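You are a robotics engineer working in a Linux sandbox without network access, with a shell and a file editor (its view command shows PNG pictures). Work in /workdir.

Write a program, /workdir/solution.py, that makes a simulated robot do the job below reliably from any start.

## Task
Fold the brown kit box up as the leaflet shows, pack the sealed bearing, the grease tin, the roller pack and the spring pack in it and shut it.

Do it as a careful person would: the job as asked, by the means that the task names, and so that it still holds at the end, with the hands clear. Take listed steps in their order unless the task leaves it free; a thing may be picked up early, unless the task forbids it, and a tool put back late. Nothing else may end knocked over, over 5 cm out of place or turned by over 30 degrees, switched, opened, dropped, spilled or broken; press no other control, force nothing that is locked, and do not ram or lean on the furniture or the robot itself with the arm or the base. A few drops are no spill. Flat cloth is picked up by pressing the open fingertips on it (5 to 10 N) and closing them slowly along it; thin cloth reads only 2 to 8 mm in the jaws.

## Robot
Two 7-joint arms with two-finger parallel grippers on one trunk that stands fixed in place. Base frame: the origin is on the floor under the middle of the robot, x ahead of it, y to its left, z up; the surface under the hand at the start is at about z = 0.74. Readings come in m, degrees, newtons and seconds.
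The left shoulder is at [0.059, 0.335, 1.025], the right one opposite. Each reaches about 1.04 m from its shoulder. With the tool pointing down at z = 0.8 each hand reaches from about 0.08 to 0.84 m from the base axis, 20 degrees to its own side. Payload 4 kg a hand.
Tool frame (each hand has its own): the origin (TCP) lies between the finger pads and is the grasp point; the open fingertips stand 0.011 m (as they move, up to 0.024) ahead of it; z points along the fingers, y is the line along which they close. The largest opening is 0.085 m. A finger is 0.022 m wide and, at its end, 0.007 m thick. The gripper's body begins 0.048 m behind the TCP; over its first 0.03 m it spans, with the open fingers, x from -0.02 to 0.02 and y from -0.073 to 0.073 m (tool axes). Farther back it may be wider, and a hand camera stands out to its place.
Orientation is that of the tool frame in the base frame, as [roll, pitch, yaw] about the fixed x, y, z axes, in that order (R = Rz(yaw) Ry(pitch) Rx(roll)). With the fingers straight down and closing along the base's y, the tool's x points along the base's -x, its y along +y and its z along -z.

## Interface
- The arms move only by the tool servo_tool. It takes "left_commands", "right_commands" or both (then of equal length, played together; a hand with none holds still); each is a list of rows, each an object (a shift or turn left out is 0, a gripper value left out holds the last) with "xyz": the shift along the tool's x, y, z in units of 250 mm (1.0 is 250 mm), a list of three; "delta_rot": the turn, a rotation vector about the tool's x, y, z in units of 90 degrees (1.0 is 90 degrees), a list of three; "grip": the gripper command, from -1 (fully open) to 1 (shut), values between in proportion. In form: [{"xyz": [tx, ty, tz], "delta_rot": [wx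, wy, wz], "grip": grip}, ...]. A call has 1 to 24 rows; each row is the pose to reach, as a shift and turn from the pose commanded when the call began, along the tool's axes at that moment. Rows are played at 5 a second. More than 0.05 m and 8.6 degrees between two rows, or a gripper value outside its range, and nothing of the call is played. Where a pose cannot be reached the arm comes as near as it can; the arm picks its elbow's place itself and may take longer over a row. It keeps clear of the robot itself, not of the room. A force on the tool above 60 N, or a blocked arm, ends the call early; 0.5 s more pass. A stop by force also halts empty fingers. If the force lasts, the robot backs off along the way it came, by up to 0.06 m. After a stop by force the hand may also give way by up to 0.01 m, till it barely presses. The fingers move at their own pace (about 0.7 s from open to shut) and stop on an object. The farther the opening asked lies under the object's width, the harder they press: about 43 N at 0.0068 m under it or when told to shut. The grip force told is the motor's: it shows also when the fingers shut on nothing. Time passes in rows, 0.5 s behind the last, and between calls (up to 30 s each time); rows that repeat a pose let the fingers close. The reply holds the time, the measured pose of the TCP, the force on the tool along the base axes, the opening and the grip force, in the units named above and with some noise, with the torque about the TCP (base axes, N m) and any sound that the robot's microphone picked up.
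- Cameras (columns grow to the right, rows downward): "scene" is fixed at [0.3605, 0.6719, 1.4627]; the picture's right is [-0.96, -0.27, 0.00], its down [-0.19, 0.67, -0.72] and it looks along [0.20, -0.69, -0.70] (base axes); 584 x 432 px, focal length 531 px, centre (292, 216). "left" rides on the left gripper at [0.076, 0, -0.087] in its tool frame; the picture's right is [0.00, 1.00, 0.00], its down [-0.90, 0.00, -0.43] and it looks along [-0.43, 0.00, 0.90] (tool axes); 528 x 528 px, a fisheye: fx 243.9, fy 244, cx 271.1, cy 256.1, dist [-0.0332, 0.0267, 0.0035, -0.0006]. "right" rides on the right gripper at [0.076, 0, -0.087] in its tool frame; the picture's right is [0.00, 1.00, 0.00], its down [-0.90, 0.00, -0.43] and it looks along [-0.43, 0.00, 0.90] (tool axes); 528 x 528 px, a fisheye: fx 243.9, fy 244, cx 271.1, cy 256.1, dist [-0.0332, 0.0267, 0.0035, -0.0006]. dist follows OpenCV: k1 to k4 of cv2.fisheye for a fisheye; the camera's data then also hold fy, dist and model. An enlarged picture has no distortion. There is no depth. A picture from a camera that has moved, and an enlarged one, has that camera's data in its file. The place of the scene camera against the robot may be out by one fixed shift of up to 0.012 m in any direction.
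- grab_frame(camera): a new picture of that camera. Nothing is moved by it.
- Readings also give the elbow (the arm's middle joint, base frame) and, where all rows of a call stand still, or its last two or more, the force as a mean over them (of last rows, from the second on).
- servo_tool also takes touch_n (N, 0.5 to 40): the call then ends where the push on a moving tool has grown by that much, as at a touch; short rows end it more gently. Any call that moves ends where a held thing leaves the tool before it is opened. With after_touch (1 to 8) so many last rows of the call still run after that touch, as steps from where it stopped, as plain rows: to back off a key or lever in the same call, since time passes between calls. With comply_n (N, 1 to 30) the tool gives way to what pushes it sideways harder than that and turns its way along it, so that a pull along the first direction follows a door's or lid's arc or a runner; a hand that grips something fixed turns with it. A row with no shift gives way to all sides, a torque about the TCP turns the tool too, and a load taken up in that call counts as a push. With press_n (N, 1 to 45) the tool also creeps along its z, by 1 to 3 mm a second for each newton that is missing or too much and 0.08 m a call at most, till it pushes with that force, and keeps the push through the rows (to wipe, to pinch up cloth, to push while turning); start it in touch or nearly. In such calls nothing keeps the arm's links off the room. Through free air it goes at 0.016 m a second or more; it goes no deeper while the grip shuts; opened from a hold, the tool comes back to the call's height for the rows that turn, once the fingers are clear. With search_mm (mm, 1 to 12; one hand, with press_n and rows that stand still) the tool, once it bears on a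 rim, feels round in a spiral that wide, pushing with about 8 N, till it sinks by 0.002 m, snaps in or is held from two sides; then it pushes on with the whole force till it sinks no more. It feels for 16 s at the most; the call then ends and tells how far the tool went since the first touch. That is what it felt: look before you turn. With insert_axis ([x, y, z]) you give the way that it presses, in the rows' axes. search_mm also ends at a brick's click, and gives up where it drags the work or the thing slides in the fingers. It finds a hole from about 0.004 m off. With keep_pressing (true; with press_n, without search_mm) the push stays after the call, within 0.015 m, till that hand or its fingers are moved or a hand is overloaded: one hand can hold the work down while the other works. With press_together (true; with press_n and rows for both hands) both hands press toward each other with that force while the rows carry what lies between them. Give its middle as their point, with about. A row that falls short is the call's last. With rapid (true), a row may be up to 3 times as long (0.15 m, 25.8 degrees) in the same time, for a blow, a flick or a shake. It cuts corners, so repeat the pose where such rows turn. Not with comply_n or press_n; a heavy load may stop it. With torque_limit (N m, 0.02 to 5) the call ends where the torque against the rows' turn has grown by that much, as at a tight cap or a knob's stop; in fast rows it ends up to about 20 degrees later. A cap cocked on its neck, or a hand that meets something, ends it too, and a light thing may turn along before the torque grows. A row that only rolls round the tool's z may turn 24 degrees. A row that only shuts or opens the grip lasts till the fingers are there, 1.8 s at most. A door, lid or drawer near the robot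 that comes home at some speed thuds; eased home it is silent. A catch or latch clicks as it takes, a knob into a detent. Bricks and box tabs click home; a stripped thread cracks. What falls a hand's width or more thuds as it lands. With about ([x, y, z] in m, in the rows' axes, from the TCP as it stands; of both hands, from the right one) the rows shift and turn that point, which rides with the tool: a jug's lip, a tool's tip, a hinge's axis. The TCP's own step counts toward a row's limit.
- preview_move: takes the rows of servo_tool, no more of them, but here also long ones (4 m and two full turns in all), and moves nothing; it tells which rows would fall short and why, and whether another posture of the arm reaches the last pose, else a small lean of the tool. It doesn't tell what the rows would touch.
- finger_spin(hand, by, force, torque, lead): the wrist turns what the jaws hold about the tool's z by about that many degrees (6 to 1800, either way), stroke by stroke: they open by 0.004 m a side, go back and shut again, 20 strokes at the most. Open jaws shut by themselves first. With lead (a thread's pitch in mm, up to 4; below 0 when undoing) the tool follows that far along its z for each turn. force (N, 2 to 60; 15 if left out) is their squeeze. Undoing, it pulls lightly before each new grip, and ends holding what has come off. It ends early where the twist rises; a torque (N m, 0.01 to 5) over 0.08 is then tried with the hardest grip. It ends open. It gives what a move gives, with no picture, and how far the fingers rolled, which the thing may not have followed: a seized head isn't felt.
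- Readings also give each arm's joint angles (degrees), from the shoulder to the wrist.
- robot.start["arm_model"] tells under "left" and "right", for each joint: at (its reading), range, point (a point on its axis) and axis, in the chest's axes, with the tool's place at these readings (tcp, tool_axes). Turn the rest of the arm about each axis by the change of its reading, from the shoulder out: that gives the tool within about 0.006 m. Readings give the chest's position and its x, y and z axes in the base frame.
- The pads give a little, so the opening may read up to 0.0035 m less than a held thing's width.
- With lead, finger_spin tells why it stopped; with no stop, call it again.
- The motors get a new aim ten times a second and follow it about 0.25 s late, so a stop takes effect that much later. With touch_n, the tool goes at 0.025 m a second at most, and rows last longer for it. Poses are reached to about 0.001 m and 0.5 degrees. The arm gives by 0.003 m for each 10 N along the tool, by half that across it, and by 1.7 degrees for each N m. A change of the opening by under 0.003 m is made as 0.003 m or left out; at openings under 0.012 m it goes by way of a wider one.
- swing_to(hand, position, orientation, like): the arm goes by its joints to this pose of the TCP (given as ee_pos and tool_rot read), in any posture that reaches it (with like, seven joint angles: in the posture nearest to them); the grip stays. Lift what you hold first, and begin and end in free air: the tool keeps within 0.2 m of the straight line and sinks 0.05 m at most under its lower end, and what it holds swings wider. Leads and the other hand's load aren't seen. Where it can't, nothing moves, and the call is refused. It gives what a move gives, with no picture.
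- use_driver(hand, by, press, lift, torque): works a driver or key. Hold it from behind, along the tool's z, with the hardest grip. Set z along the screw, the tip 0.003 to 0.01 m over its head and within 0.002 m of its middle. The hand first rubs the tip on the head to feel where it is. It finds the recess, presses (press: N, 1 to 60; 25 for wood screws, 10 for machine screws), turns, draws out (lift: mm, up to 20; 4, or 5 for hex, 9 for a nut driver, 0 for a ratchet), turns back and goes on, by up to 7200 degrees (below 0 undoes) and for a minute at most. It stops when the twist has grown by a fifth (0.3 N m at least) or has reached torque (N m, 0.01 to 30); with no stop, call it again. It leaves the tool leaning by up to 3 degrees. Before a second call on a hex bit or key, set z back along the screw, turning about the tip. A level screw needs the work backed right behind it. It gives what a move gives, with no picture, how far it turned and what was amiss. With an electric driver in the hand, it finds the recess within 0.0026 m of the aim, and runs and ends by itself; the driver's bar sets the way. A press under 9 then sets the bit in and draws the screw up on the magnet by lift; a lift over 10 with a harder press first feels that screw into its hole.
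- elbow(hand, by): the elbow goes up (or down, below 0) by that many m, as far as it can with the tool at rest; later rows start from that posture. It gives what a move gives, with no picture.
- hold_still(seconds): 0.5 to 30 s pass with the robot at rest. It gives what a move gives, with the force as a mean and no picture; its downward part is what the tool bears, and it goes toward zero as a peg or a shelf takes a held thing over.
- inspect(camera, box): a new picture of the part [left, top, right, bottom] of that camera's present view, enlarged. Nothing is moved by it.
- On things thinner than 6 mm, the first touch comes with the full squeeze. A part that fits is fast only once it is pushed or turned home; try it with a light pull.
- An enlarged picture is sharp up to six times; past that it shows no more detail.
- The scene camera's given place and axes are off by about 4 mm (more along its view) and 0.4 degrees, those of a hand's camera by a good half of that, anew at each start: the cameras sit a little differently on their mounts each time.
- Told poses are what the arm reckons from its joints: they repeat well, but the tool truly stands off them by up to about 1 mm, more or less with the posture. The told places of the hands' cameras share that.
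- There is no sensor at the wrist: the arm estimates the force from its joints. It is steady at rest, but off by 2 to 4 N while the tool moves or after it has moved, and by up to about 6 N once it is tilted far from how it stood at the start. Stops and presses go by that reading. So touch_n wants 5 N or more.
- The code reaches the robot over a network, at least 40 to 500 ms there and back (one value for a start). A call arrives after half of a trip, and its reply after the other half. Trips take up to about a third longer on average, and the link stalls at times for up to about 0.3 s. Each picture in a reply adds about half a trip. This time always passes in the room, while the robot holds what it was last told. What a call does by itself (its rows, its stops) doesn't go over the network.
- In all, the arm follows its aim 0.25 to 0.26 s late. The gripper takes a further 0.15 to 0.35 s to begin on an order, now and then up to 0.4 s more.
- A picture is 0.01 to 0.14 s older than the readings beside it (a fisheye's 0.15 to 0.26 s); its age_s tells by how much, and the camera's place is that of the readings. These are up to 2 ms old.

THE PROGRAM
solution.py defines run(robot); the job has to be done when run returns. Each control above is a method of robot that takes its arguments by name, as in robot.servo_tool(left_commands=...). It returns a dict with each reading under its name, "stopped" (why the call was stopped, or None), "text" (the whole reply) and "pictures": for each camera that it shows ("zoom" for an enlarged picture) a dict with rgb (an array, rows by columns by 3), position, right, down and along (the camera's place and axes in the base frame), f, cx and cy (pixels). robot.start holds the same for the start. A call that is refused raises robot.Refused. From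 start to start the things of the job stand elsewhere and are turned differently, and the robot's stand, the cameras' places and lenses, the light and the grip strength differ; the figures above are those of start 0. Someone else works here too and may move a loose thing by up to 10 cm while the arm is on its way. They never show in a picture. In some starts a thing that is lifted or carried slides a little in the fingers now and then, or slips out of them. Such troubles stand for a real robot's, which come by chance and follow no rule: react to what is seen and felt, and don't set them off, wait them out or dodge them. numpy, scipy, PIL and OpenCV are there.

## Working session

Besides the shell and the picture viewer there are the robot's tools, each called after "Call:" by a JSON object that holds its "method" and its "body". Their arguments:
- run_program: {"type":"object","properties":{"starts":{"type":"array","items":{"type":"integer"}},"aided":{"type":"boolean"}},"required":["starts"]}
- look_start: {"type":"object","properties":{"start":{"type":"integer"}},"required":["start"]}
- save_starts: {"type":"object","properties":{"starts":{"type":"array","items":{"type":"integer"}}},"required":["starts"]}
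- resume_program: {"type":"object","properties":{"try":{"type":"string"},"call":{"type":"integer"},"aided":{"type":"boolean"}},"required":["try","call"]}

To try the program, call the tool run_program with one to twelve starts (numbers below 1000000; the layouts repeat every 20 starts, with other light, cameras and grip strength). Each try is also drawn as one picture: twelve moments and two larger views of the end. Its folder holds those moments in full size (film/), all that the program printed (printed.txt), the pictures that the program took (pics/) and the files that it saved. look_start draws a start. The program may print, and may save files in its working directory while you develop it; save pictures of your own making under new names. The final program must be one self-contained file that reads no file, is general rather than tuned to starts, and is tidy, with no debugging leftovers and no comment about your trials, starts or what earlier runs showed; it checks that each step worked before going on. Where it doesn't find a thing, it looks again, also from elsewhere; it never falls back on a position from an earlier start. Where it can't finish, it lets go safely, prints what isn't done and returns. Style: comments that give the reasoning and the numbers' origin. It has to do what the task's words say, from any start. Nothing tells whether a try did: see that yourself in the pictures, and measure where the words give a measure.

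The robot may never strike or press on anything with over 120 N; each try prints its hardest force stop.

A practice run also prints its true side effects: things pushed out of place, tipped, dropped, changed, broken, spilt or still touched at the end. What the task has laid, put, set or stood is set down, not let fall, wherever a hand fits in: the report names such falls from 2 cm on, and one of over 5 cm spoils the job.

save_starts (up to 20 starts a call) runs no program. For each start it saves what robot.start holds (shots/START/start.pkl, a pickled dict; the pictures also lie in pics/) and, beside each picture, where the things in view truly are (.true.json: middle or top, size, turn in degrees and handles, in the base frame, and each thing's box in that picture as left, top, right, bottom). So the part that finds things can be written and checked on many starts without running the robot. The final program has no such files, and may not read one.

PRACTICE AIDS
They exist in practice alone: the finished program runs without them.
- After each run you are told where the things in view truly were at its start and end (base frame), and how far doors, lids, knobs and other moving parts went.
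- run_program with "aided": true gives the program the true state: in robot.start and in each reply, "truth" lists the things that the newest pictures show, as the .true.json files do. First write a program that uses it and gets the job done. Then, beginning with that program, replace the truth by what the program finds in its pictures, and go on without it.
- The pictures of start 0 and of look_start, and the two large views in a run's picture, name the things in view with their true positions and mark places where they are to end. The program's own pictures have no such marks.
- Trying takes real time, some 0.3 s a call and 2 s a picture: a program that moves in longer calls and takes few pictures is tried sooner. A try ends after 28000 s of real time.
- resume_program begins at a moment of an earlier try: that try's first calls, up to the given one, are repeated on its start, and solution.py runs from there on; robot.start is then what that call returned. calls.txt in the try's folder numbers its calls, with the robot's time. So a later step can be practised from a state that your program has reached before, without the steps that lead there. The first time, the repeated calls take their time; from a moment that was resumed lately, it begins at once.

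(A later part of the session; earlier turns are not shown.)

```bash
cd /workdir && cat p5_job.py && cat mk.sh && cat dev.py && cat rl.py mkres.py tr.sh ev.sh
```

```text
# ------------------------------------------------------------------ the job

def mirrored(x, y, z, azimuth=0.0, lean=0.0):
    """Poses of the two open hands at mirrored places over the bench."""
    return {hand: Pose(np.array([x, s * y, z], float), down(s * azimuth, lean), OPEN)
            for hand, s in zip(HANDS, (1, -1))}


# Places to look from.  A camera looks 25 degrees back toward its fingers, which hide what lies
# beyond them, so it is turned to the side to see the ground in front of the robot.
VIEWS = [(480, 240, 270), (400, 170, 270, 90, 10), (380, 330, 250, 90, 12),
         (540, 380, 280, 0, -10), (540, 130, 320, 0, -25)]


class Worker:
    """Looking, holding and carrying: what the steps of the job have in common."""

    def __init__(self, robot):
        self.robot, self.arms = robot, Arms(robot)
        self.mounts = {hand: np.zeros(6) for hand in HANDS}
        self.box = self.bench = self.place = None
        self.stages = []                # the needs of the stages that are still to come
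        self.parts = []                 # where they were last seen or put
        self.loaded = None              # the hand that carries a part
        self.retries = 0                # of the step in hand

    @property
    def frame(self):
        return Frame(self.box["x"], self.box["y"], self.box["yaw"])

    def move(self, **how):
        return self.arms.move(self.frame, **how)

    def pose(self, hand):
        return self.frame.local(self.arms.aim[hand])

    def reachable(self, hand, pose):
        return self.frame.local(within_reach(hand, self.frame.world(pose)))

    def jaws(self, hand, w):
        """Sets the jaws, waits for them (up to 1.1 s in all) and returns their reading."""
        self.arms.move(WORLD, **{hand: [self.arms.aim[hand]._replace(w=w)]}, settle=4)
        return self.arms.measured(hand).w

    def lower(self, hand, *path):
        """Goes where there should be room, gently enough to stop if there is none."""
        if not self.move(**{hand: path}, touch=10):
            raise Missed

    def free_height(self):
        """Where fingertips pass over all of the box."""
        return max(110.0, box_height(self.box) + 35)

    def travel(self, frame, settle=2, **poses):
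        """A move through free air, which need not end just at its aim."""
        with suppress(Missed):
            self.arms.move(WORLD, settle=settle,
                           **{hand: [within_reach(hand, frame.world(pose))] for hand, pose in poses.items()})

    def rise(self, height):
        poses = {hand: shifted(aim, (height - fingertips(aim)[2]) * Z)
                 for hand, aim in self.arms.aim.items() if fingertips(aim)[2] < height - 1}
        if poses:
            self.travel(WORLD, 0, **poses)

    def straighten(self):
        """Takes the posture that serves the whole job: elbows up, and the wrists' roll mid-way."""
        for hand, pose in mirrored(*VIEWS[0]).items():
            roll = -13 * np.sign(pose.p[1])
            self.arms.swing(hand, pose, [roll, 18, 0, 95, 0, 67, roll])

    def hands_off(self):
        """Lifts the hands over the box, and unwinds the arms if an elbow has wandered far round."""
        self.rise(self.free_height() if self.box else 200)
        if any(abs(self.arms.reply[hand + "_joint angles"][2]) > 90 for hand in HANDS):
            self.travel(WORLD, **mirrored(*VIEWS[0]))
            self.straighten()

    # ---- looking

    def read(self, reply, hand):
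        """The hand's picture in a list, which is empty if it cannot be read."""
        try:
            return [Picture(reply["pictures"][hand], self.mounts[hand])]
        except Unreadable:
            return []

    def pictures(self, hand):
        if np.linalg.norm(self.arms.lag(hand)) > 2:     # in free air, so the aim was not reached
            self.arms.take_reading_as_aim(hand)
        return self.read(self.robot.grab_frame(camera=hand), hand)

    def stand_aside(self, hand):
        self.travel(WORLD, 0, **{hand: mirrored(450, 380, 270)[hand]})

    def view_from(self, frame, **poses):
        """Pictures from these poses.  Where one camera is dazzled, the other stands in for it."""
        self.travel(frame, **poses)
        pictures = {hand: self.pictures(hand) for hand in HANDS}
        for hand, other in (HANDS, HANDS[::-1]):
            if pictures[hand] and not pictures[other]:
                self.stand_aside(other)
                pose = frame.world(poses[other])
                self.travel(WORLD, **{hand: shifted(pose, (np.clip(pose.p[1], -130, 130) - pose.p[1]) * Y)})
                pictures[other] = self.pictures(hand)
                self.travel(frame, 0, **{hand: poses[hand]})
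                break
        return pictures["left"] + pictures["right"]

    def views(self):
        """Ever more pictures of the whole bench."""
        self.hands_off()
        pictures = []
        for place in VIEWS:
            pictures = pictures + self.view_from(WORLD, **mirrored(*place))
            if len(pictures) >= 4:
                yield pictures

    def find_box(self):
        """Finds the flat blank, whose known outline then tells how the cameras sit on their mounts."""
        self.straighten()
        for pictures in self.views():
            box = find_blank(pictures)
            if box:
                for place in ((480, 130, 200, 90), (490, 135, 180)):
                    pictures = pictures + self.view_from(WORLD, **mirrored(*place))
                pictures += self.read(self.robot.start, "left") + self.read(self.robot.start, "right")
                box, support = refine(box, pictures, mounts=list(self.mounts.values()))
                if support > 500 and misfit(box, pictures) < 0.03:
                    self.box = box
                    return
        raise Trouble("the kit box was not found")

    def survey(self):
        """Finds the box, the four parts and all else on the bench anew."""
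        box = None
        for pictures in self.views():
            box = track(self.box, pictures)
            if box:
                self.box, self.bench = box, Bench(pictures, box, self.parts)
                if len(self.bench.parts) == 4:
                    break
        if not box or not self.bench.parts:
            raise Trouble("the box and its parts were not found again")
        self.parts = self.bench.parts

    def look(self, *moved):
        """Takes the hands off and finds the box, and the angles of the creases that were worked."""
        self.hands_off()
        # Seen from one place, a panel's edge lies in the same line at two angles; hence the offset.
        height = max(175, box_height(self.box) + 125)
        pictures = self.view_from(self.frame, left=tip((-30, 120, height), down(), OPEN),
                                  right=tip((-130, -150, height), down(0, -15), OPEN))
        box = pictures and track(self.box, pictures, moved)
        if not box:
            box = next(filter(None, (track(self.box, pictures, moved) for pictures in self.views())), None)
        if not box:
            raise Trouble("the box is not as expected")
        self.box = box

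    def attempt(self, step, *how):
        try:
            step(*how)
        except Missed:
            self.let_go()

    def insist(self, undone, step, done, creases=(), tries=4):
        """Repeats a step until what is seen and felt afterwards shows that it is done."""
        for retries in range(tries):
            self.retries = retries
            if self.stages and self.off_place() > 35:
                self.arrange()
            if done():
                return
            self.attempt(step)
            self.look(*creases)
        if not done():
            raise Trouble(undone)

    # ---- holding

    def press(self, hand, spot, axes, force):
        """Holds the card down with a shut finger, so that the finger feels force (box axes)."""
        # The finger's end measures 22 by 14 mm; when it leans, a corner touches first.
        height = CARD + 11 * abs(axes[2, 0]) + 7 * abs(axes[2, 1])
        self.move(**{hand: [tip((*spot, 100), axes), tip((*spot, 65), axes)]})
        self.lower(hand, tip((*spot, height + 6), axes))
        self.jaws(hand, SHUT)
        tare = self.arms.force(hand)
        self.move(**{hand: [tip((*spot, height - force[2] / 4), axes)]}, step=5, settle=2)
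        # A stretched arm is half as stiff as a bent one, so the push is set by feel.
        for _ in range(8):
            excess = self.frame.R.T @ (self.arms.force(hand) - tare) - force
            if abs(excess).max() < 2.5:
                return
            self.move(**{hand: [shifted(self.pose(hand), np.clip(excess / 1.8, -6, 6))]}, step=5, settle=2)
        if excess[2] < -force[2] / 3:
            raise Missed

    def let_go(self):
        """Sets down what is carried, and opens jaws that hold something."""
        if self.loaded:
            aim = self.arms.aim[self.loaded]
            self.arms.move(WORLD, **{self.loaded: [shifted(aim, (15 - aim.p[2]) * Z)]}, touch=7)
            self.loaded = None
        for hand in HANDS:
            w = self.arms.measured(hand).w
            if w > self.arms.aim[hand].w + 1.5:
                self.jaws(hand, min(w + 14, OPEN))

    # ---- carrying

    def carry(self, part, target, floor=0.0):
        """Takes a part to the frame target.  False if it was not there or slipped on the way."""
        height = max(150, self.free_height())
        self.rise(height)
        hand, grip, axes = best_grip(self.bench, self.box, part)
        self.stand_aside("right" if hand == "left" else "left")
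        open_w, shut_w = part.kind.width + 16, part.kind.width - 10
        # Leaning jaws have a corner that is lower than their middle.
        low = GRIP_HEIGHT + abs(axes[2, :2]) @ (8, open_w / 2)

        def at(frame, height, w=shut_w):
            return within_reach(hand, frame.world(tip((0, 0, height), axes, w)))

        def go(*path, **how):
            return self.arms.move(WORLD, **{hand: path}, **how)

        def way(start, end, height, w=shut_w):
            # By shares, as the hand may have to turn the long way round.
            return [at(start.toward(end, share), height, w) for share in (0.25, 0.5, 0.75, 1)]

        def holding():
            return self.arms.measured(hand).w > shut_w + 3

        def set_down(frame, ground):
            """Returns how much too high the part was stopped."""
            go(at(frame, ground + low - 2), touch=7, carrying=True)
            return self.arms.measured(hand).p[2] - at(frame, ground + low).p[2]

        aim = self.arms.aim[hand]
        go(*way(Frame(*aim.p[:2], np.degrees(np.arctan2(aim.R[1, 0], aim.R[0, 0]))), grip, height, open_w), settle=2)
        for picture in self.pictures(hand):     # someone may have moved it meanwhile
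            if picture.at(picture.bench, picture.project(part_points(part, part.kind.height / 2)[None])).mean() > 0.8:
                return False
            for seen in PartFinder([picture], self.box, self.bench.outline).confirm([part], 16):
                grip = Frame(seen.x, seen.y, grip.yaw + seen.yaw - part.yaw)
        base = CARD * (abs(self.frame.local((part.x, part.y, 0))).max() < 80)
        go(at(grip, height, open_w), at(grip, 60 if base else 45, open_w))
        if not go(at(grip, base + low, open_w), touch=8) or abs(self.jaws(hand, shut_w) - part.kind.width) > 5:
            self.jaws(hand, open_w)
            return False
        self.loaded = hand
        height = carrying_height(self.box, part, axes, grip, target) + low - GRIP_HEIGHT
        kept = go(at(grip, height), *way(grip, target, height), step=22, carrying=True) and holding()
        if kept and set_down(target, floor) > 14 and holding():
            # It has come down on something as high as a part, so it goes back.
            kept = False
            if go(at(target, height), *way(target, grip, height), step=22, carrying=True):
                set_down(grip, base)
        self.loaded = None
        self.jaws(hand, part.kind.width + 9)
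        if kept:
            self.parts = [Part(part.kind, *target) if other is part else other for other in self.parts]
        return kept

    # ---- making room

    def off_place(self):
        """How far the box lies from where it should; a degree moves its ends by 4 mm."""
        now = self.frame
        return apart(now, self.place) + 4 * abs(now.yaw - self.place.yaw)

    def drag(self):
        """Slides the box to its place by its near side."""
        def grip(z, w=50):
            return tip((-81.5, 0, z), down(90), w)

        start = self.frame
        self.move(left=[grip(120), grip(65)], right=[tip((-60, -290, 200), down(), OPEN)])
        self.lower("left", grip(20))
        self.move(left=[grip(20, 8)], step=5, settle=1)
        if not 1 < self.jaws("left", SHUT) < 7:
            raise Missed
        held = {hand: self.pose(hand) for hand in HANDS}    # the right hand keeps its distance
        self.arms.move(WORLD, step=12, step_turn=3, settle=2, **{
            hand: [start.toward(self.place, share).world(pose) for share in np.linspace(0.1, 1, 10)]
            for hand, pose in held.items()})
        self.box.update(self.place._asdict())
        self.jaws("left", 50)

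    def arrange(self):
        """Moves parts out of the way, and then the box to where the hands have room and reach.
        Flat, it offers no hold, so its near side has to be folded where it lies."""
        handle = self.box["near side"] > 55
        for _ in range(10):
            self.survey()
            self.place = best_place(self.bench, self.frame, self.stages)
            ground = ground_needed(self.frame, self.place, self.stages)
            if not handle:
                self.place = self.frame
                ground = np.vstack([ground, self.frame.world(patch((-165, -129), (-16, 16)))])
            blocking = in_the_way(self.bench.parts, ground)
            if blocking:
                part = blocking[0]
                hand, grip, _ = best_grip(self.bench, self.box, part)
                spot = parking_spot(self.bench, part, hand, np.vstack([ground, *faces(self.box)]))
                self.attempt(self.carry, part, Frame(spot[0], spot[1], grip.yaw))
                continue
            self.look()
            if self.off_place() > 12:
                self.attempt(self.drag)
                self.look()
            if self.off_place() <= 12:
                return
        raise Trouble("no room was found to work on the box")
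#!/bin/bash
cat p1_core.py p2_see.py p3_bench.py p4_plan.py p5_job.py p6_steps.py "$@" > solution.py; python3 -m py_compile solution.py; python3 -m pyflakes solution.py 2>/dev/null | grep -v redefinition
true


# ================= development hooks =================
import sys as _sys, pickle as _pickle, traceback as _tb, time as _time
_LOG=open('log.txt','w')
def _log(*a): print(*a,file=_LOG,flush=True)
_SHORT={'left side':'far side','right side':'near side','left front ear':'far front ear','right front ear':'near front ear','left back ear':'far back ear','right back ear':'near back ear','lid flap':'flap','left lid wing':'far wing','right lid wing':'near wing'}
_AB={'far side':'Fs','near side':'Ns','far front ear':'Ff','near front ear':'Nf','far back ear':'Fb','near back ear':'Nb','front wall':'F','wall top':'T','inner wall':'I','back wall':'B','lid':'L','flap':'P','far wing':'Fw','near wing':'Nw'}
_AGE={}; _T={}; _LAST={}; _DATA=[]; _J=[]
def _where():
    return '/'.join(f'{f.name}' for f in _tb.extract_stack()[:-2] if f.name not in('run','<lambda>','insist','attempt','<module>','_mv','move','_run','<genexpr>','<listcomp>') and f.filename==_where.__code__.co_filename)
class _Robot:
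    def __init__(s,r): s.r=r; s.start=r.start; s.Refused=r.Refused; s.n=0
    def __getattr__(s,k):
        def f(**kw):
            r=getattr(s.r,k)(**kw); s.n+=1
            t=r.get('truth')
            if k=='grab_frame' and t:
                for x in (t if isinstance(t,list) else t['things']):
                    n=x['name'].replace('brown kit box ',''); n=_SHORT.get(n,n); o=_T.get(n)
                    if o and 'centre' in x and 'lead' not in n and 'plug' not in n and 'now' not in x and np.hypot(*(np.array(o['centre'][:2])-x['centre'][:2]))>.012: _log('   moved',n,o['centre'],'->',x['centre'],'tilt',x.get('tilt'))
                    _T[n]=x; _AGE[n]=s.n
            return r
        return f
def _true():
    b=_T.get('brown kit box')
    if not b: return None
    yaw=(b['yaw']%360)-180
    if 'back wall' in _T: a=-np.array(_T['back wall']['axis']); yaw=(yaw+np.degrees(np.arctan2(a[1],a[0])))/2
    return dict(x=b['centre'][0]*1000,y=b['centre'][1]*1000,yaw=yaw,**{k:_T[k]['now'] for k in CREASES if k in _T and _AGE[k]>_J[0].robot.n-8})
_track=track
def track(box,pictures,moved=()):
    t0=_time.process_time(); r=_track(box,pictures,moved); t=_true(); j=_J[0]
    _DATA.append(dict(box=dict(box),moved=list(moved),true=t,where=_where(),pics=[(dict(p.data,rgb=cv2.imencode('.png',p.data['rgb'])[1]),p.mount.copy()) for p in pictures]))
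    o=f"#{len(_DATA)-1} c{j.robot.n} t{j.arms.reply['clock']:.0f} {_where()} "
    if r is None: o+='LOST '; r0=box
    else: r0=r
    o+=f"({r0['x']:.0f},{r0['y']:.0f},{r0['yaw']:.0f}) "
    if t:
        o+=f"err({r0['x']-t['x']:.1f},{r0['y']-t['y']:.1f},{r0['yaw']-t['yaw']:.1f}) "
        for k in CREASES:
            if k not in t and k in moved: o+=f'{_AB[k]}={r0[k]:.0f} '
            if k in t and (k in moved or abs(t[k]-_LAST.get(k,(0,0))[0])>4 or abs(r0[k]-_LAST.get(k,(0,0))[1])>4): o+=f"{_AB[k]}={r0[k]:.0f}/{t[k]:.0f} "; _LAST[k]=(t[k],r0[k])
    else: o+=' '.join(f"{_AB[k]}={r0[k]:.0f}" for k in moved)
    _log(o); return r
_move=Arms.move
def _mv(self,frame,step=35.0,step_turn=7.0,**kw):
    paths={h:[frame.world(p) for p in kw[h]] for h in HANDS if h in kw}; rows=self.cut(paths,step,step_turn); g=999
    for k in range(len(next(iter(rows.values())))):
        (a,ra),(b,rb)=[hand_balls(rows[h][k] if h in rows else self.aim[h]) for h in HANDS]
        g=min(g,(np.linalg.norm(a[:,None]-b,axis=2)-ra[:,None]-rb).min())
    f=[x for x in _tb.extract_stack()[:-1] if x.name not in('move','jaws','lower','go','_mv2','travel')][-1]; w=f'{f.name}:{f.lineno}'
    if g<8: _log(f'   GAP {g:.0f} {w}')
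    if g<-8: raise Trouble('gap')
    try: r=_move(self,frame,step,step_turn,**kw)
    except Missed: _log('   MISSED',w,(self.reply['stopped'] or [l for l in self.reply['text'].split('\n') if 'reach' in l][0][50:])[:110]); raise
    R=self.reply
    extra=[l for l in R['text'].split('\n') if l and not l.startswith(('stops so','left_','right_','chest','clock','left joints','right joints','truth'))]
    F=_J[0].frame if _J[0].box else WORLD
    print(f"c{_J[0].robot.n} {w}",*[f"{h[0]} p{F.local(self.measured(h).p+self.measured(h).R[:,2]*tip_ahead(self.measured(h).w)).round().astype(int)} lag{(F.R.T@self.lag(h)).round(1)} F{(F.R.T@self.force(h)).round().astype(int)} w{self.measured(h).w:.1f} q{np.round(R[h+'_joint angles']).astype(int).tolist()}".replace(", ",",") for h in paths],R['stopped'] or '',*extra,file=_MOVES,flush=True)
    if R['stopped'] and not(kw.get('carrying') and kw.get('touch') and 'left the' not in R['stopped']): _log('   stop',w,R['stopped'][:70])
    for l in extra:
        if not l.startswith('stopped'): _log('   ',w,l[:110])
    return r
Arms.move=_mv
_MOVES=open('moves.txt','w')
_bp=best_place
def best_place(bench,now,stages):
    p=_bp(bench,now,stages); _log('   place',np.round(p),f'cost {place_cost(bench,now,p,stages):.0f}',[(q.kind.name[0],round(q.x),round(q.y)) for q in bench.parts]); return p
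_carry=Worker.carry
def _c(self,part,target,floor=0.0):
    r=_carry(self,part,target,floor); _log('   carry',part.kind.name[0],np.round(part[1:]),'->',np.round(target),r); return r
Worker.carry=_c
_st=Worker.straighten
def _s(self):
    if self.box: _log('   STRAIGHTEN',[np.round(self.arms.reply[h+'_joint angles'][:3]).tolist() for h in HANDS])
    _st(self)
Worker.straighten=_s
_ji=Job.__init__
def _i(self,robot): _ji(self,robot); _J.append(self)
Job.__init__=_i
_run=run
def run(robot):
    try: _run(_Robot(robot))
    except Exception: _log(_tb.format_exc()); print(_tb.format_exc()[-600:])
    _pickle.dump(_DATA,open('looks.pkl','wb'))
import sys,re,glob
for run in sys.argv[2:]:
  for d in sorted(glob.glob(f'runs/*{run}*/moves.txt')):
    o=[]
    for l in open(d):
        m=re.match(r'c\d+ '+sys.argv[1]+r':(\d+) l p\[([^\]]*)\] lag\[([^\]]*)\] F\[([^\]]*)\] w([\d.]+)',l)
        if m:
            g=[float(x) for x in m[3].split()]
            o.append(f"{g[1]:.0f},{g[2]:.0f}/{float(m[5]):.0f}" if max(abs(g[1]),abs(g[2]))>1.5 or 0<float(m[5])<66 else '.')
    print(d.split('/')[1][4:],' '.join(o[int(__import__("os").environ.get("A",0)):int(__import__("os").environ.get("B",21))]))
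"""mkres.py RUN LOOK 'code' : builds a solution.py that resumes after that look (prints the call to resume at)"""
import sys,os,re,glob
from lk import *
run,k,code=sys.argv[1],int(sys.argv[2]),sys.argv[3]
d=looks(run)[k]; P=pics(d); box=track(d['box'],P,d['moved'])
call=[l for l in open(glob.glob(f'runs/*{run}*/log.txt')[0]) if l.startswith(f'#{k} ')][0].split()[1][1:]
open('/tmp/res.py','w').write(f'''
_TRACE=[]
_mv0=Arms.move
def _show(tag,cams=('scene',)):
    j=_J[0]
    for c in cams: j.robot.grab_frame(camera=c)
    t=_true(); F=j.frame
    _log('  T',tag,f"({{t['x']-F.x:.1f}},{{t['y']-F.y:.1f}},{{t['yaw']-F.yaw:.1f}})",' '.join(f"{{_AB[k]}}={{_T[k]['now']:.0f}}" for k in _TRACE if k in _T),*[f"{{h[0]}}{{(F.R.T@j.arms.force(h)).round().astype(int)}}" for h in HANDS])
def _mv2(self,frame,**kw):
    n=max(len(kw[h]) for h in HANDS if h in kw)
    if not _TRACE or kw.get('step',35)>20: return _mv0(self,frame,**kw)
    for i in range(n):
        r=_mv0(self,frame,**dict(kw,**{{h:[kw[h][min(i,len(kw[h])-1)]] for h in HANDS if h in kw}})); _show(i)
    return r
Arms.move=_mv2
def _resumed(self):
    self.box={ {a:float(b) for a,b in box.items()} }
    self.mounts={ {h:[float(x) for x in p[1]] for h,p in zip(HANDS,d['pics'])} }
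    self.mounts={{h:np.array(m) for h,m in self.mounts.items()}}
    self.place=self.frame; lid=["back wall","lid"]; front=["front wall","inner wall"]; _show('start',('left','right','scene'))
'''+''.join('    '+l+'\n' for l in code.split('\n'))+'Job.run=_resumed\n')
os.system('./mk.sh dev.py /tmp/res.py'); print('resume at call',call)
#!/bin/bash
cut -c1-${2:-140} /workdir/runs/$(printf %03d $1)_*/log.txt
#!/bin/bash
# only the events of a run: repeats of a step, stops, misses, lost looks
for d in /workdir/runs/*$1*/; do echo "== $(basename $d): $(tail -1 $d/printed.txt | cut -c1-90) t$(grep -o ' t[0-9]* ' $d/log.txt | tail -1 | tr -dc 0-9)"
grep -h "LOST\|MISSED\|STRAIGHTEN\|stop \|False\|reach\|GAP -\|Error\|heard.*thud\|moved" $d/log.txt | grep -v "   moved [sgr].*tilt 0\|left the tool" | sed -E 's/ c[0-9]+ t[0-9]+//; s/(left|right) hand out of reach, approached as far as the arm can://' | cut -c1-${2:-120} | head -${3:-8}
cut -d' ' -f2 $d/moves.txt | sort | uniq -c | awk '{print $2,$1}' | python3 -c "
import sys,re
first={}
for l in sys.stdin:
    k,n=l.split(); f,ln=k.split(':'); 
    if f in('fold_side','fold_ear','raise_front','roll_front','seat_tabs','raise_lid','fold_wing','fold_flap','bend_lid','tuck_wings','tuck_flap','press_lid','drag') and (f not in first or int(ln)<first[f][0]): first[f]=(int(ln),int(n))
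N=dict(fold_side=4,fold_ear=4,raise_front=2,fold_wing=2)
print('   tries:',' '.join(f'{f}={n}' for f,(ln,n) in first.items() if n!=N.get(f,1)))"
done
```

```bash
cd /workdir && cat p1_core.py
```

```text
"""Fold the kit box as its leaflet shows, pack the four parts and shut it.

Lengths are in mm and angles in degrees.  "World" is the base frame with z counted
from the bench top.  The box frame stands on the bench under the middle of the box's
floor: v runs from the lid to the front wall, u across the box, away from the robot.
"""
from collections import namedtuple
from contextlib import suppress

import cv2
import numpy as np
from scipy.optimize import least_squares
from scipy.spatial.transform import Rotation

BENCH = np.array([0.0, 0.0, 740.0])     # the bench top in the base frame
HANDS = ("left", "right")
OPEN, SHUT = 85.0, 0.0                  # openings of the jaws


class Trouble(Exception):
    """A step cannot be finished; the text says what is left undone."""


class Missed(Trouble):
    """A hand did not meet what it expected; it backs out, looks and tries again."""


def sin(a):
    return np.sin(np.radians(a))


def cos(a):
    return np.cos(np.radians(a))


def turn(axis, a):
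    """Rotation matrix of a degrees about a unit axis."""
    x, y, z = axis
    k = np.array([[0, -z, y], [z, 0, -x], [-y, x, 0]], float)
    return np.eye(3) + sin(a) * k + (1 - cos(a)) * k @ k


X, Y, Z = np.eye(3)


def wrap(a, period=360.0):
    return (a + period / 2) % period - period / 2


# ------------------------------------------------------------------ moving the hands

Pose = namedtuple("Pose", "p R w")      # TCP, tool axes, opening


def down(azimuth=0.0, lean_u=0.0, lean_v=0.0):
    """Tool axes with the fingers down, the camera toward azimuth (0: +u, 90: +v) and
    the wrist leaning toward +u and +v.  The jaws close across the azimuth."""
    return turn(Y, lean_u) @ turn(X, -lean_v) @ turn(Z, azimuth) @ np.diag([1.0, -1.0, -1.0])


def tip_ahead(w):
    """How far the fingertips stand ahead of the TCP at opening w: they ride on 57 mm
    links, from 11 mm when open to 24 mm when shut."""
    def link(opening):
        return np.sqrt(57.15 ** 2 - (opening / 2 - 5.3) ** 2)
    return 11 + 0.95 * (link(w) - link(OPEN))


def tip(point, axes, w=SHUT, finger=0):
    """The pose that puts a fingertip at point: the end of the pad on the tool's +y or -y
    side (finger 1 or -1), or the middle between the two (0)."""
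    return Pose(np.array(point, float) - axes @ (0, finger * w / 2, tip_ahead(w)), axes, w)


def fingertips(pose):
    return pose.p + pose.R[:, 2] * tip_ahead(pose.w)


def shifted(pose, by):
    return pose._replace(p=pose.p + by)


def turn_between(a, b):
    """The rotation vector from pose a to pose b, in a's axes."""
    return Rotation.from_matrix(a.R.T @ b.R).as_rotvec(degrees=True)


def mismatch(a, b):
    """How far two poses differ; a degree counts as a millimetre."""
    return np.linalg.norm(b.p - a.p) + np.linalg.norm(turn_between(a, b))


def between(a, b, share):
    return Pose(a.p + (b.p - a.p) * share,
                a.R @ Rotation.from_rotvec(turn_between(a, b) * share, degrees=True).as_matrix(),
                a.w + (b.w - a.w) * share)


class Frame(namedtuple("Frame", "x y yaw")):
    """A frame that lies on the bench; it converts points and poses."""

    @property
    def R(self):
        return turn(Z, self.yaw)

    def world(self, what):
        if isinstance(what, Pose):
            return Pose(self.world(what.p), self.R @ what.R, what.w)
        return np.asarray(what, float) @ self.R.T + (self.x, self.y, 0)

    def local(self, what):
        if isinstance(what, Pose):
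            return Pose(self.local(what.p), self.R.T @ what.R, what.w)
        return (np.asarray(what, float) - (self.x, self.y, 0)) @ self.R

    def toward(self, other, share):
        return Frame(*(np.array(self) + (np.array(other) - self) * share))


WORLD = Frame(0.0, 0.0, 0.0)


def apart(a, b):
    return np.hypot(a.x - b.x, a.y - b.y)


class Arms:
    """Plays paths of absolute poses.  The robot's rows count from the pose last
    commanded, so that pose is kept here as the aim."""

    def __init__(self, robot):
        self.robot = robot
        self.reply = robot.start
        self.aim = {hand: self.measured(hand) for hand in HANDS}
        self.heard = ""

    def measured(self, hand):
        r = self.reply
        return Pose(np.array(r[hand + "_ee_pos"]) * 1000 - BENCH,
                    Rotation.from_euler("xyz", r[hand + "_tool_rot"], degrees=True).as_matrix(),
                    min(r[hand + "_opening"] * 1000, OPEN))

    def force(self, hand):
        return np.array(self.reply[hand + "_contact_force"])

    def lag(self, hand):
        """How far something keeps the tool from its aim: 2 to 3 N for each mm."""
        return self.measured(hand).p - self.aim[hand].p

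    def take_reading_as_aim(self, hand):
        self.aim[hand] = self.measured(hand)._replace(w=self.aim[hand].w)

    def swing(self, hand, pose, like):
        self.reply = self.robot.swing_to(
            hand=hand, position=((pose.p + BENCH) / 1000).tolist(), like=like,
            orientation=Rotation.from_matrix(pose.R).as_euler("xyz", degrees=True).tolist())
        self.aim[hand] = pose._replace(w=self.aim[hand].w)

    def cut(self, paths, step, step_turn):
        """Cuts the paths into rows of at most step mm and step_turn degrees; the hands
        reach their n-th waypoints together."""
        rows = {hand: [self.aim[hand]] for hand in paths}
        for i in range(max(map(len, paths.values()))):
            legs = {hand: (rows[hand][-1], path[min(i, len(path) - 1)]) for hand, path in paths.items()}
            n = max(max(np.linalg.norm(b.p - a.p) / step, np.linalg.norm(turn_between(a, b)) / step_turn, 1)
                    for a, b in legs.values())
            n = int(np.ceil(n - 1e-6))
            for hand, (a, b) in legs.items():
                rows[hand] += [between(a, b, (k + 1) / n) for k in range(n)]
        return {hand: poses[1:] for hand, poses in rows.items()}

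    def commands(self, hand, poses):
        aim = self.aim[hand]
        rows = [{"xyz": (aim.R.T @ (pose.p - aim.p) / 250).tolist(),
                 "delta_rot": (turn_between(aim, pose) / 90).tolist()} for pose in poses]
        if any(abs(pose.w - aim.w) > 1e-6 for pose in poses):
            for row, pose in zip(rows, poses):
                row["grip"] = float(np.clip(1 - 2 * pose.w / OPEN, -1, 1))
        return rows

    def move(self, frame, step=35.0, step_turn=7.0, settle=0, touch=None, carrying=False, **paths):
        """Moves the hands through waypoints given in frame, e.g. left=[a, b], right=[c], and stands
        for settle more rows.  False if a push of touch N ended it, or the load left the jaws."""
        paths = {hand: [frame.world(pose) for pose in path] for hand, path in paths.items()}
        rows = {hand: poses + poses[-1:] * settle for hand, poses in self.cut(paths, step, step_turn).items()}
        breaks = 0
        while any(rows.values()):
            # 22 rows of 7 degrees keep a call's turn under the half turn that a row can name.
            part = {hand: poses[:22] for hand, poses in rows.items()}
            orders = {hand + "_commands": self.commands(hand, poses) for hand, poses in part.items()}
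            self.reply = self.robot.servo_tool(**orders, **({"touch_n": touch} if touch else {}))
            self.heard += "".join(line for line in self.reply["text"].split("\n") if line.startswith("heard"))
            stopped = self.reply["stopped"] or ""
            if not stopped and "out of reach" not in self.reply["text"]:
                for hand in part:
                    self.aim[hand], rows[hand] = part[hand][-1], rows[hand][22:]
                continue
            # The call has ended early, and the robot now aims at where it is.
            reached = np.argmin(sum(np.array([mismatch(pose, self.measured(hand)) for pose in poses])
                                    for hand, poses in part.items()))
            for hand in part:
                self.aim[hand] = self.measured(hand)._replace(w=part[hand][reached].w)
            slid, breaks = "left the tool" in stopped, breaks + 1
            if carrying if slid else stopped and touch:
                return False
            if not stopped and all(mismatch(poses[-1], self.aim[hand]) < 6 for hand, poses in rows.items()):
                break
            if stopped and not slid or breaks > 8:
                raise Missed("a move could not be finished")
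            # Card that slides through the jaws is part of folding it, and the row after
            # one that was out of reach need not be.
            rows = self.cut({hand: poses[reached + 1:] or poses[-1:] for hand, poses in rows.items()}, step, step_turn)
        return True
```

```bash
cd /workdir && ./mk.sh dev.py && echo ok
```

```text
ok
```

Call:
{"method": "run_program", "body": {"starts": [106,107], "aided": true}}

```text
start 106: the program ran to its end; ended at 1159 s after 502 calls; force stops 0; side effects: none; picture: runs/079_start106/film.png
truly, at the start (base frame, m): brown kit box middle [0.527, 0.156, 0.741], turned 164.0 degrees; sealed bearing middle [0.448, 0.379, 0.749], turned 118.0 degrees; brown kit box inside top [0.526, 0.154, 0.743], turned 164.0 degrees; grease tin middle [0.733, 0.276, 0.75], turned -156.0 degrees; roller pack middle [0.476, -0.294, 0.751], turned 5.0 degrees; spring pack middle [0.422, -0.21, 0.751], turned -53.0 degrees; brown kit box inner wall middle [0.573, 0.316, 0.741], turned to 0.0 degrees (shut 90.0, open 0.0); brown kit box wall top middle [0.565, 0.289, 0.741], turned to -0.0 degrees (shut 90.0, open 0.0); brown kit box front wall middle [0.557, 0.263, 0.741], turned to -0.0 degrees (shut 90.0, open 0.0); brown kit box left front ear middle [0.66, 0.235, 0.741], turned to -0.0 degrees (shut 90.0, open 0.0); brown kit box right front ear middle [0.456, 0.293, 0.741], turned to -0.0 degrees (shut 90.0, open 0.0); brown kit box left side middle [0.629, 0.126, 0.741], turned to 0.0 degrees (shut 90.0, open 0.0); brown kit box right side middle [0.425, 0.185, 0.741], turned to 0.0 degrees (shut 90.0, open 0.0); brown kit box lid flap middle [0.439, -0.151, 0.741], turned to 0.0 degrees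 (shut 90.0, open 0.0); brown kit box lid middle [0.467, -0.053, 0.741], turned to 0.0 degrees (shut 90.0, open 0.0); brown kit box right lid wing middle [0.374, -0.03, 0.741], turned to 0.0 degrees (shut 90.0, open 0.0)
truly, at the end (base frame, m): brown kit box inside top [0.519, 0.132, 0.743], turned 178.0 degrees; brown kit box wall top middle [0.521, 0.217, 0.791], turned to 89.2 degrees (shut 90.0, open 0.0); brown kit box lid flap middle [0.521, 0.21, 0.769], turned to 90.4 degrees (shut 90.0, open 0.0); brown kit box right front ear middle [0.469, 0.218, 0.766], turned to 89.6 degrees (shut 90.0, open 0.0); brown kit box front wall middle [0.521, 0.22, 0.766], turned to 89.4 degrees (shut 90.0, open 0.0); brown kit box inner wall middle [0.521, 0.213, 0.766], turned to 90.0 degrees (shut 90.0, open 0.0); brown kit box lid middle [0.519, 0.129, 0.79], turned to 89.9 degrees (shut 90.0, open 0.0); brown kit box right lid wing middle [0.441, 0.135, 0.771], turned to 87.7 degrees (shut 90.0, open 0.0); brown kit box right side middle [0.437, 0.136, 0.766], turned to 89.2 degrees (shut 90.0, open 0.0); brown kit box back wall middle [0.516, 0.047, 0.766], turned to 90.5 degrees (shut 90.0, open 0.0); brown kit box left lid wing middle [0.596, 0.13, 0.771], turned to 87.7 degrees (shut 90.0, open 0.0); brown kit box left side middle [0.601, 0.131, 0.766], turned to 89.2 degrees (shut 90.0, open 0.0); yellow plug middle [0.419, -0.352, 0.747], turned -90.0 degrees; yellow plug middle [0.419, -0.398, 0.747], turned -90.0 degrees; yellow lead middle [0.572, -0.352, 0.743]
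truly, parts that move: brown kit box inner wall turns from 90 (shut) to 0 (open) degrees: 0 at the start, 0 to 110.2 on the way, 90 at the end; brown kit box wall top turns from 90 (shut) to 0 (open) degrees: -0 at the start, -0 to 98.1 on the way, 89.2 at the end; brown kit box front wall turns from 90 (shut) to 0 (open) degrees: -0 at the start, -0 to 97.7 on the way, 89.4 at the end; brown kit box left front ear turns from 90 (shut) to 0 (open) degrees: -0 at the start, -0 to 172 on the way, 89.6 at the end; brown kit box right front ear turns from 90 (shut) to 0 (open) degrees: -0 at the start, -1 to 172 on the way, 89.6 at the end; brown kit box left side turns from 90 (shut) to 0 (open) degrees: 0 at the start, 0 to 132.4 on the way, 89.2 at the end; brown kit box right side turns from 90 (shut) to 0 (open) degrees: 0 at the start, 0 to 134.7 on the way, 89.2 at the end; brown kit box lid flap turns from 90 (shut) to 0 (open) degrees: 0 at the start, -0.6 to 105.6 on the way, 90.4 at the end
The box is folded, packed and shut.

start 107: the program ran to its end; ended at 1103 s after 509 calls; force stops 0; side effects: none; picture: runs/079_start107/film.png
truly, at the start (base frame, m): brown kit box middle [0.458, 0.094, 0.741], turned 153.0 degrees; sealed bearing middle [0.368, 0.309, 0.749], turned 176.0 degrees; brown kit box inside top [0.458, 0.092, 0.743], turned 153.0 degrees; grease tin middle [0.668, 0.3, 0.75], turned 169.0 degrees; roller pack middle [0.361, -0.284, 0.751], turned 72.0 degrees; spring pack middle [0.516, -0.277, 0.751], turned -130.0 degrees; brown kit box left back ear middle [0.503, -0.053, 0.741], turned to 0.0 degrees (shut 90.0, open 0.0); brown kit box wall top middle [0.521, 0.218, 0.741], turned to -0.0 degrees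 (shut 90.0, open 0.0); brown kit box left lid wing middle [0.445, -0.146, 0.741], turned to 0.0 degrees (shut 90.0, open 0.0); brown kit box front wall middle [0.508, 0.193, 0.741], turned to -0.0 degrees (shut 90.0, open 0.0); brown kit box inner wall middle [0.533, 0.243, 0.741], turned to 0.0 degrees (shut 90.0, open 0.0); brown kit box right front ear middle [0.414, 0.242, 0.741], turned to -0.0 degrees (shut 90.0, open 0.0); brown kit box left front ear middle [0.603, 0.147, 0.741], turned to -0.0 degrees (shut 90.0, open 0.0); brown kit box back wall middle [0.408, -0.005, 0.741], turned to -0.0 degrees (shut 90.0, open 0.0); brown kit box left side middle [0.553, 0.046, 0.741], turned to -0.0 degrees (shut 90.0, open 0.0); brown kit box lid middle [0.361, -0.1, 0.741], turned to -0.0 degrees (shut 90.0, open 0.0)
truly, at the end (base frame, m): brown kit box inside top [0.47, 0.173, 0.743], turned -177.0 degrees; brown kit box wall top middle [0.465, 0.258, 0.791], turned to 89.2 degrees (shut 90.0, open 0.0); brown kit box lid flap middle [0.466, 0.25, 0.769], turned to 87.9 degrees (shut 90.0, open 0.0); brown kit box right front ear middle [0.413, 0.255, 0.766], turned to 89.6 degrees (shut 90.0, open 0.0); brown kit box front wall middle [0.465, 0.262, 0.766], turned to 89.4 degrees (shut 90.0, open 0.0); brown kit box inner wall middle [0.466, 0.254, 0.766], turned to 90.0 degrees (shut 90.0, open 0.0); brown kit box lid middle [0.47, 0.169, 0.79], turned to 92.0 degrees (shut 90.0, open 0.0); brown kit box right lid wing middle [0.392, 0.168, 0.771], turned to 87.7 degrees (shut 90.0, open 0.0); brown kit box right side middle [0.388, 0.171, 0.766], turned to 89.2 degrees (shut 90.0, open 0.0); brown kit box back wall middle [0.474, 0.088, 0.766], turned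 to 88.4 degrees (shut 90.0, open 0.0); brown kit box left lid wing middle [0.547, 0.175, 0.771], turned to 87.7 degrees (shut 90.0, open 0.0); brown kit box left side middle [0.551, 0.179, 0.766], turned to 89.2 degrees (shut 90.0, open 0.0)
truly, parts that move: brown kit box left back ear turns from 90 (shut) to 0 (open) degrees: 0 at the start, 0 to 169.9 on the way, 89.5 at the end; brown kit box wall top turns from 90 (shut) to 0 (open) degrees: -0 at the start, -0 to 98.2 on the way, 89.2 at the end; brown kit box left lid wing turns from 90 (shut) to 0 (open) degrees: 0 at the start, 0 to 98.5 on the way, 87.7 at the end; brown kit box front wall turns from 90 (shut) to 0 (open) degrees: -0 at the start, -0 to 97.5 on the way, 89.4 at the end; brown kit box inner wall turns from 90 (shut) to 0 (open) degrees: 0 at the start, 0 to 103.7 on the way, 90 at the end; brown kit box right front ear turns from 90 (shut) to 0 (open) degrees: -0 at the start, -0.7 to 172 on the way, 89.6 at the end; brown kit box left front ear turns from 90 (shut) to 0 (open) degrees: -0 at the start, -0 to 170 on the way, 89.6 at the end; brown kit box back wall turns from 90 (shut) to 0 (open) degrees: -0 at the start, -0.1 to 90.7 on the way, 88.4 at the end
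The box is folded, packed and shut.
```

```bash
cd /workdir && ./ev.sh 079_ && grep -h "^#" runs/079_start106/log.txt | cut -c1-150 | sed -n 10,24p; echo; grep -h "^#" runs/079_start107/log.txt | cut -c1-150| sed -n 10,24p; B=60 python3 rl.py roll_front 079_; B=60 python3 rl.py bend_front 079_; ls runs/078_start106 runs/078_start106/pics | head -30; wc -l runs/078_start106/calls.txt; head -5 runs/078_start106/calls.txt | cut -c1-300
```

```text
== 079_start106: The box is folded, packed and shut. t1156
   moved brown kit box [0.527, 0.156, 0.741] -> [0.515, 0.136, 0.742] tilt 0
   tries: seat_tabs=2
== 079_start107: The box is folded, packed and shut. t1101
   moved brown kit box [0.458, 0.094, 0.741] -> [0.469, 0.175, 0.741] tilt 0
   tries: seat_tabs=2
#9 c123 t278 look (516,136,-2) err(-0.0,-1.0,-0.1) Fs=69/68 
#10 c139 t316 look (516,136,-2) err(0.2,-0.7,-0.1) Nf=95/93 
#11 c156 t355 look (516,136,-2) err(0.4,-1.0,-0.0) Ff=93/93 
#12 c172 t392 look (517,136,-2) err(0.6,-1.1,0.0) Nb=95/92 
#13 c188 t431 look (516,136,-2) err(0.3,-0.2,0.6) Fb=99 
#14 c206 t468 look (516,135,-2) err(0.4,-0.9,0.3) F=4/-0 T=0/10 I=7/3 
#15 c225 t509 look (516,135,-2) err(0.5,-0.8,0.3) F=50/49 T=16/13 I=-2/3 
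#16 c236 t543 look (517,135,-2) err(0.9,-0.9,0.2) F=52/50 T=42/50 I=26/18 
#17 c268 t617 look (517,135,-2) err(-0.1,-0.9,0.3) F=90/90 T=80/74 I=100/105 Fs=90/88 Ns=90/88 
#18 c280 t636 look (517,136,-2) err(0.3,-0.5,0.5) T=90/92 I=90/88 
#19 c286 t646 arrange/survey (517,136,-2) err(-0.0,0.1,0.5) 
#20 c289 t653 arrange/look (517,135,-2) err(0.3,-0.6,0.5) 
#21 c316 t721 look (518,135,-2) err(0.9,-0.2,0.6) B=29 L=-2/-2 Nb=90/96 
#22 c334 t764 look (519,134,-2) err(0.7,-0.9,0.3) B=33 L=-2/-0 Fw=48 
#23 c352 t806 look (519,134,-2) err(0.9,-0.4,0.6) T=90/86 I=90/93 B=32 L=-1/-0 Nw=47/48 

#9 c124 t265 look (469,176,3) err(0.2,0.6,-0.2) Fs=68/68 
#10 c141 t301 look (469,176,3) err(0.2,-0.3,-0.2) Nf=99/92 
#11 c158 t337 look (469,176,3) err(0.5,-0.4,-0.2) Ff=92/91 
#12 c173 t371 look (470,176,3) err(0.6,0.0,-0.2) Nb=94/92 
#13 c189 t406 look (470,176,3) err(0.6,-0.0,-0.2) Fb=97 
#14 c207 t438 look (470,175,3) err(0.6,0.4,-0.2) F=3/-0 T=0/7 I=9/10 
#15 c226 t475 look (470,175,3) err(0.9,0.1,-0.2) F=49/49 T=16/8 I=2/10 
#16 c237 t507 look (470,175,3) err(1.1,0.9,-0.1) F=51/49 T=42/51 I=29/19 
#17 c271 t580 look (470,175,3) err(0.8,-0.2,0.1) F=92/90 T=80/77 I=100/102 Fs=90/88 Ns=90/88 
#18 c282 t596 look (469,175,3) err(0.5,0.5,0.1) T=90/90 I=90/90 
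#19 c288 t604 arrange/survey (470,175,3) err(1.4,0.3,-0.0) Fb=97/90 
#20 c291 t611 arrange/look (470,175,3) err(0.7,0.2,0.1) 
#21 c318 t673 look (470,175,3) err(0.1,-0.2,0.0) B=29 L=-2/-1 Nb=90/95 
#22 c336 t719 look (470,175,3) err(0.7,-0.1,0.1) B=32 L=-1/-0 Fw=48 
#23 c354 t760 look (470,175,3) err(0.3,0.1,0.0) B=31 L=-1/-0 Nw=48/48 
start106 . 1,1/65 1,-0/54 1,0/48 1,0/43 1,0/38 2,1/33 2,2/26 1,2/20 -1,2/16 -2,4/14 1,1/36 0,-0/30 -0,0/58 0,-1/58
start107 . 0,0/65 1,0/54 1,0/48 1,0/43 0,0/38 2,1/34 2,1/26 1,1/20 -1,2/16 -0,3/13 1,0/36 0,-0/30 -0,-0/58 -0,0/58
start106 . . -3,4/0 . . . -3,2/0 .
start107 . . -2,4/0 . . . -6,8/0 .
runs/078_start106:
calls.txt
film
film.png
pics
printed.txt
solution.py

runs/078_start106/pics:
000_left.json
000_left.png
000_right.json
000_right.png
000_scene.json
000_scene.png
006_left.json
006_left.png
007_right.json
007_right.png
010_left.json
010_left.png
011_right.json
011_right.png
013_left.json
013_left.png
014_right.json
014_right.png
017_left.json
017_left.png
018_right.json
370 runs/078_start106/calls.txt
1 9.1 s swing_to
2 17.7 s swing_to
3 19.3 s servo_tool
4 19.7 s grab_frame
5 20.5 s grab_frame
```

```bash
cd /workdir && for s in 106 107; do ls runs/078_start$s/pics | grep left.png | tr '\n' ' '; echo; done; cat mont.py | head -30; awk '{print $1,$2,substr($4,1,1)}' runs/078_start106/calls.txt | sed -n 190,300p | tr '\n' ';'
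```

```text
000_left.png 006_left.png 010_left.png 013_left.png 017_left.png 021_left.png 025_left.png 043_left.png 047_left.png 051_left.png 073_left.png 096_left.png 100_left.png 103_left.png 107_left.png 119_left.png 139_left.png 157_left.png 175_left.png 193_left.png 211_left.png 230_left.png 249_left.png 270_left.png 282_left.png 316_left.png 351_left.png 385_left.png 420_left.png 
000_left.png 006_left.png 010_left.png 013_left.png 017_left.png 020_left.png 024_left.png 029_left.png 041_left.png 045_left.png 049_left.png 071_left.png 091_left.png 094_left.png 098_left.png 101_left.png 114_left.png 132_left.png 151_left.png 170_left.png 188_left.png 205_left.png 223_left.png 243_left.png 263_left.png 276_left.png 310_left.png 347_left.png 381_left.png 416_left.png 
import cv2,numpy as np,sys,glob
# mont.py run cols size [crop l,t,r,b] names...
run=glob.glob(f'runs/{int(sys.argv[1]):03d}_*')[0]; cols=int(sys.argv[2]); size=int(sys.argv[3]); a=sys.argv[4:]
crop=None
if ',' in a[0]: crop=list(map(int,a[0].split(','))); a=a[1:]
fs=[]
for n in a: fs+=sorted(glob.glob(f'{run}/pics/{n}.png')+glob.glob(f'{run}/{n}.png'))
ims=[]
for f in fs:
    i=cv2.imread(f)
    if crop: i=i[crop[1]:crop[3],crop[0]:crop[2]]
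    i=cv2.resize(i,(size,int(size*i.shape[0]/i.shape[1])),interpolation=cv2.INTER_AREA if size<i.shape[1] else cv2.INTER_CUBIC)
    cv2.putText(i,f.split('/')[-1][:-4],(3,14),0,.45,(0,0,255),1); ims.append(i)
H=max(i.shape[0] for i in ims)
ims=[cv2.copyMakeBorder(i,0,H-i.shape[0],0,0,0) for i in ims]
while len(ims)%cols: ims.append(ims[0]*0)
cv2.imwrite('pics/a.png',np.vstack([np.hstack(ims[k:k+cols]) for k in range(0,len(ims),cols)]))
190 435.5 g;191 436.2 g;192 439.6 s;193 441.0 s;194 444.1 s;195 446.0 s;196 448.0 s;197 449.7 s;198 451.5 s;199 453.0 s;200 454.6 s;201 456.8 s;202 459.3 s;203 462.1 s;204 465.4 s;205 467.3 s;206 468.5 s;207 471.0 s;208 471.4 g;209 472.2 g;210 474.9 s;211 476.4 s;212 479.4 s;213 481.4 s;214 483.3 s;215 485.1 s;216 486.6 s;217 488.2 s;218 490.4 s;219 492.3 s;220 494.2 s;221 499.2 s;222 501.9 s;223 505.3 s;224 507.1 s;225 508.2 s;226 510.8 s;227 511.2 g;228 511.9 g;229 516.2 s;230 519.1 s;231 521.4 s;232 525.3 s;233 530.6 s;234 533.6 s;235 538.1 s;236 539.7 s;237 543.7 s;238 544.1 g;239 544.8 g;240 549.2 s;241 552.1 s;242 554.4 s;243 558.3 s;244 563.7 s;245 566.6 s;246 571.2 s;247 573.6 s;248 575.5 s;249 577.1 s;250 578.6 s;251 580.4 s;252 582.6 s;253 584.4 s;254 586.6 s;255 588.7 s;256 590.7 s;257 592.9 s;258 594.8 s;259 596.6 s;260 598.1 s;261 599.7 s;262 601.2 s;263 602.8 s;264 604.3 s;265 605.9 s;266 607.5 s;267 611.2 s;268 612.6 s;269 616.5 s;270 617.0 g;271 617.7 g;272 622.2 s;273 625.0 s;274 627.4 s;275 631.3 s;276 636.6 s;277 639.6 s;278 644.1 s;279 646.5 s;280 648.5 s;281 650.0 s;282 651.6 s;283 653.4 s;284 655.1 s;285 656.9 s;286 659.0 s;287 661.0 s;288 662.4 s;289 664.0 s;290 666.0 s;291 668.0 s;292 669.7 s;293 671.3 s;294 672.8 s;295 674.9 s;296 676.9 s;297 679.0 s;298 680.5 s;299 682.1 s;300 684.8 s;
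```

```bash
cd /workdir && python3 - <<'E'
import cv2,glob,numpy as np,re
rows=[]
for s in (106,107):
    L=sorted(glob.glob(f'runs/078_start{s}/pics/*_right.png'))[-6:]
    rows.append(np.hstack([cv2.resize(cv2.imread(f)[40:300,240:500],(300,300),interpolation=cv2.INTER_CUBIC) for f in L]))
    L=sorted(glob.glob(f'runs/078_start{s}/pics/*_left.png'))[-6:]
    rows.append(np.hstack([cv2.resize(cv2.imread(f)[90:390,60:360],(300,300),interpolation=cv2.INTER_CUBIC) for f in L]))
cv2.imwrite('pics/a.png',np.vstack(rows))
E
for s in 106 107; do grep grab runs/078_start$s/calls.txt | tail -14 | awk '{printf "%s@%s ",$1,$2}'; echo; done
```

```text
208@471.4 209@472.2 227@511.2 228@511.9 238@544.1 239@544.8 270@617.0 271@617.7 303@690.6 304@691.3 335@761.0 336@761.7 368@835.7 369@836.4 
205@434.3 206@434.8 224@471.3 225@471.8 235@503.1 236@503.6 267@573.0 268@573.4 302@644.5 303@645.0 334@713.9 335@714.3 367@782.1 368@782.5 
```

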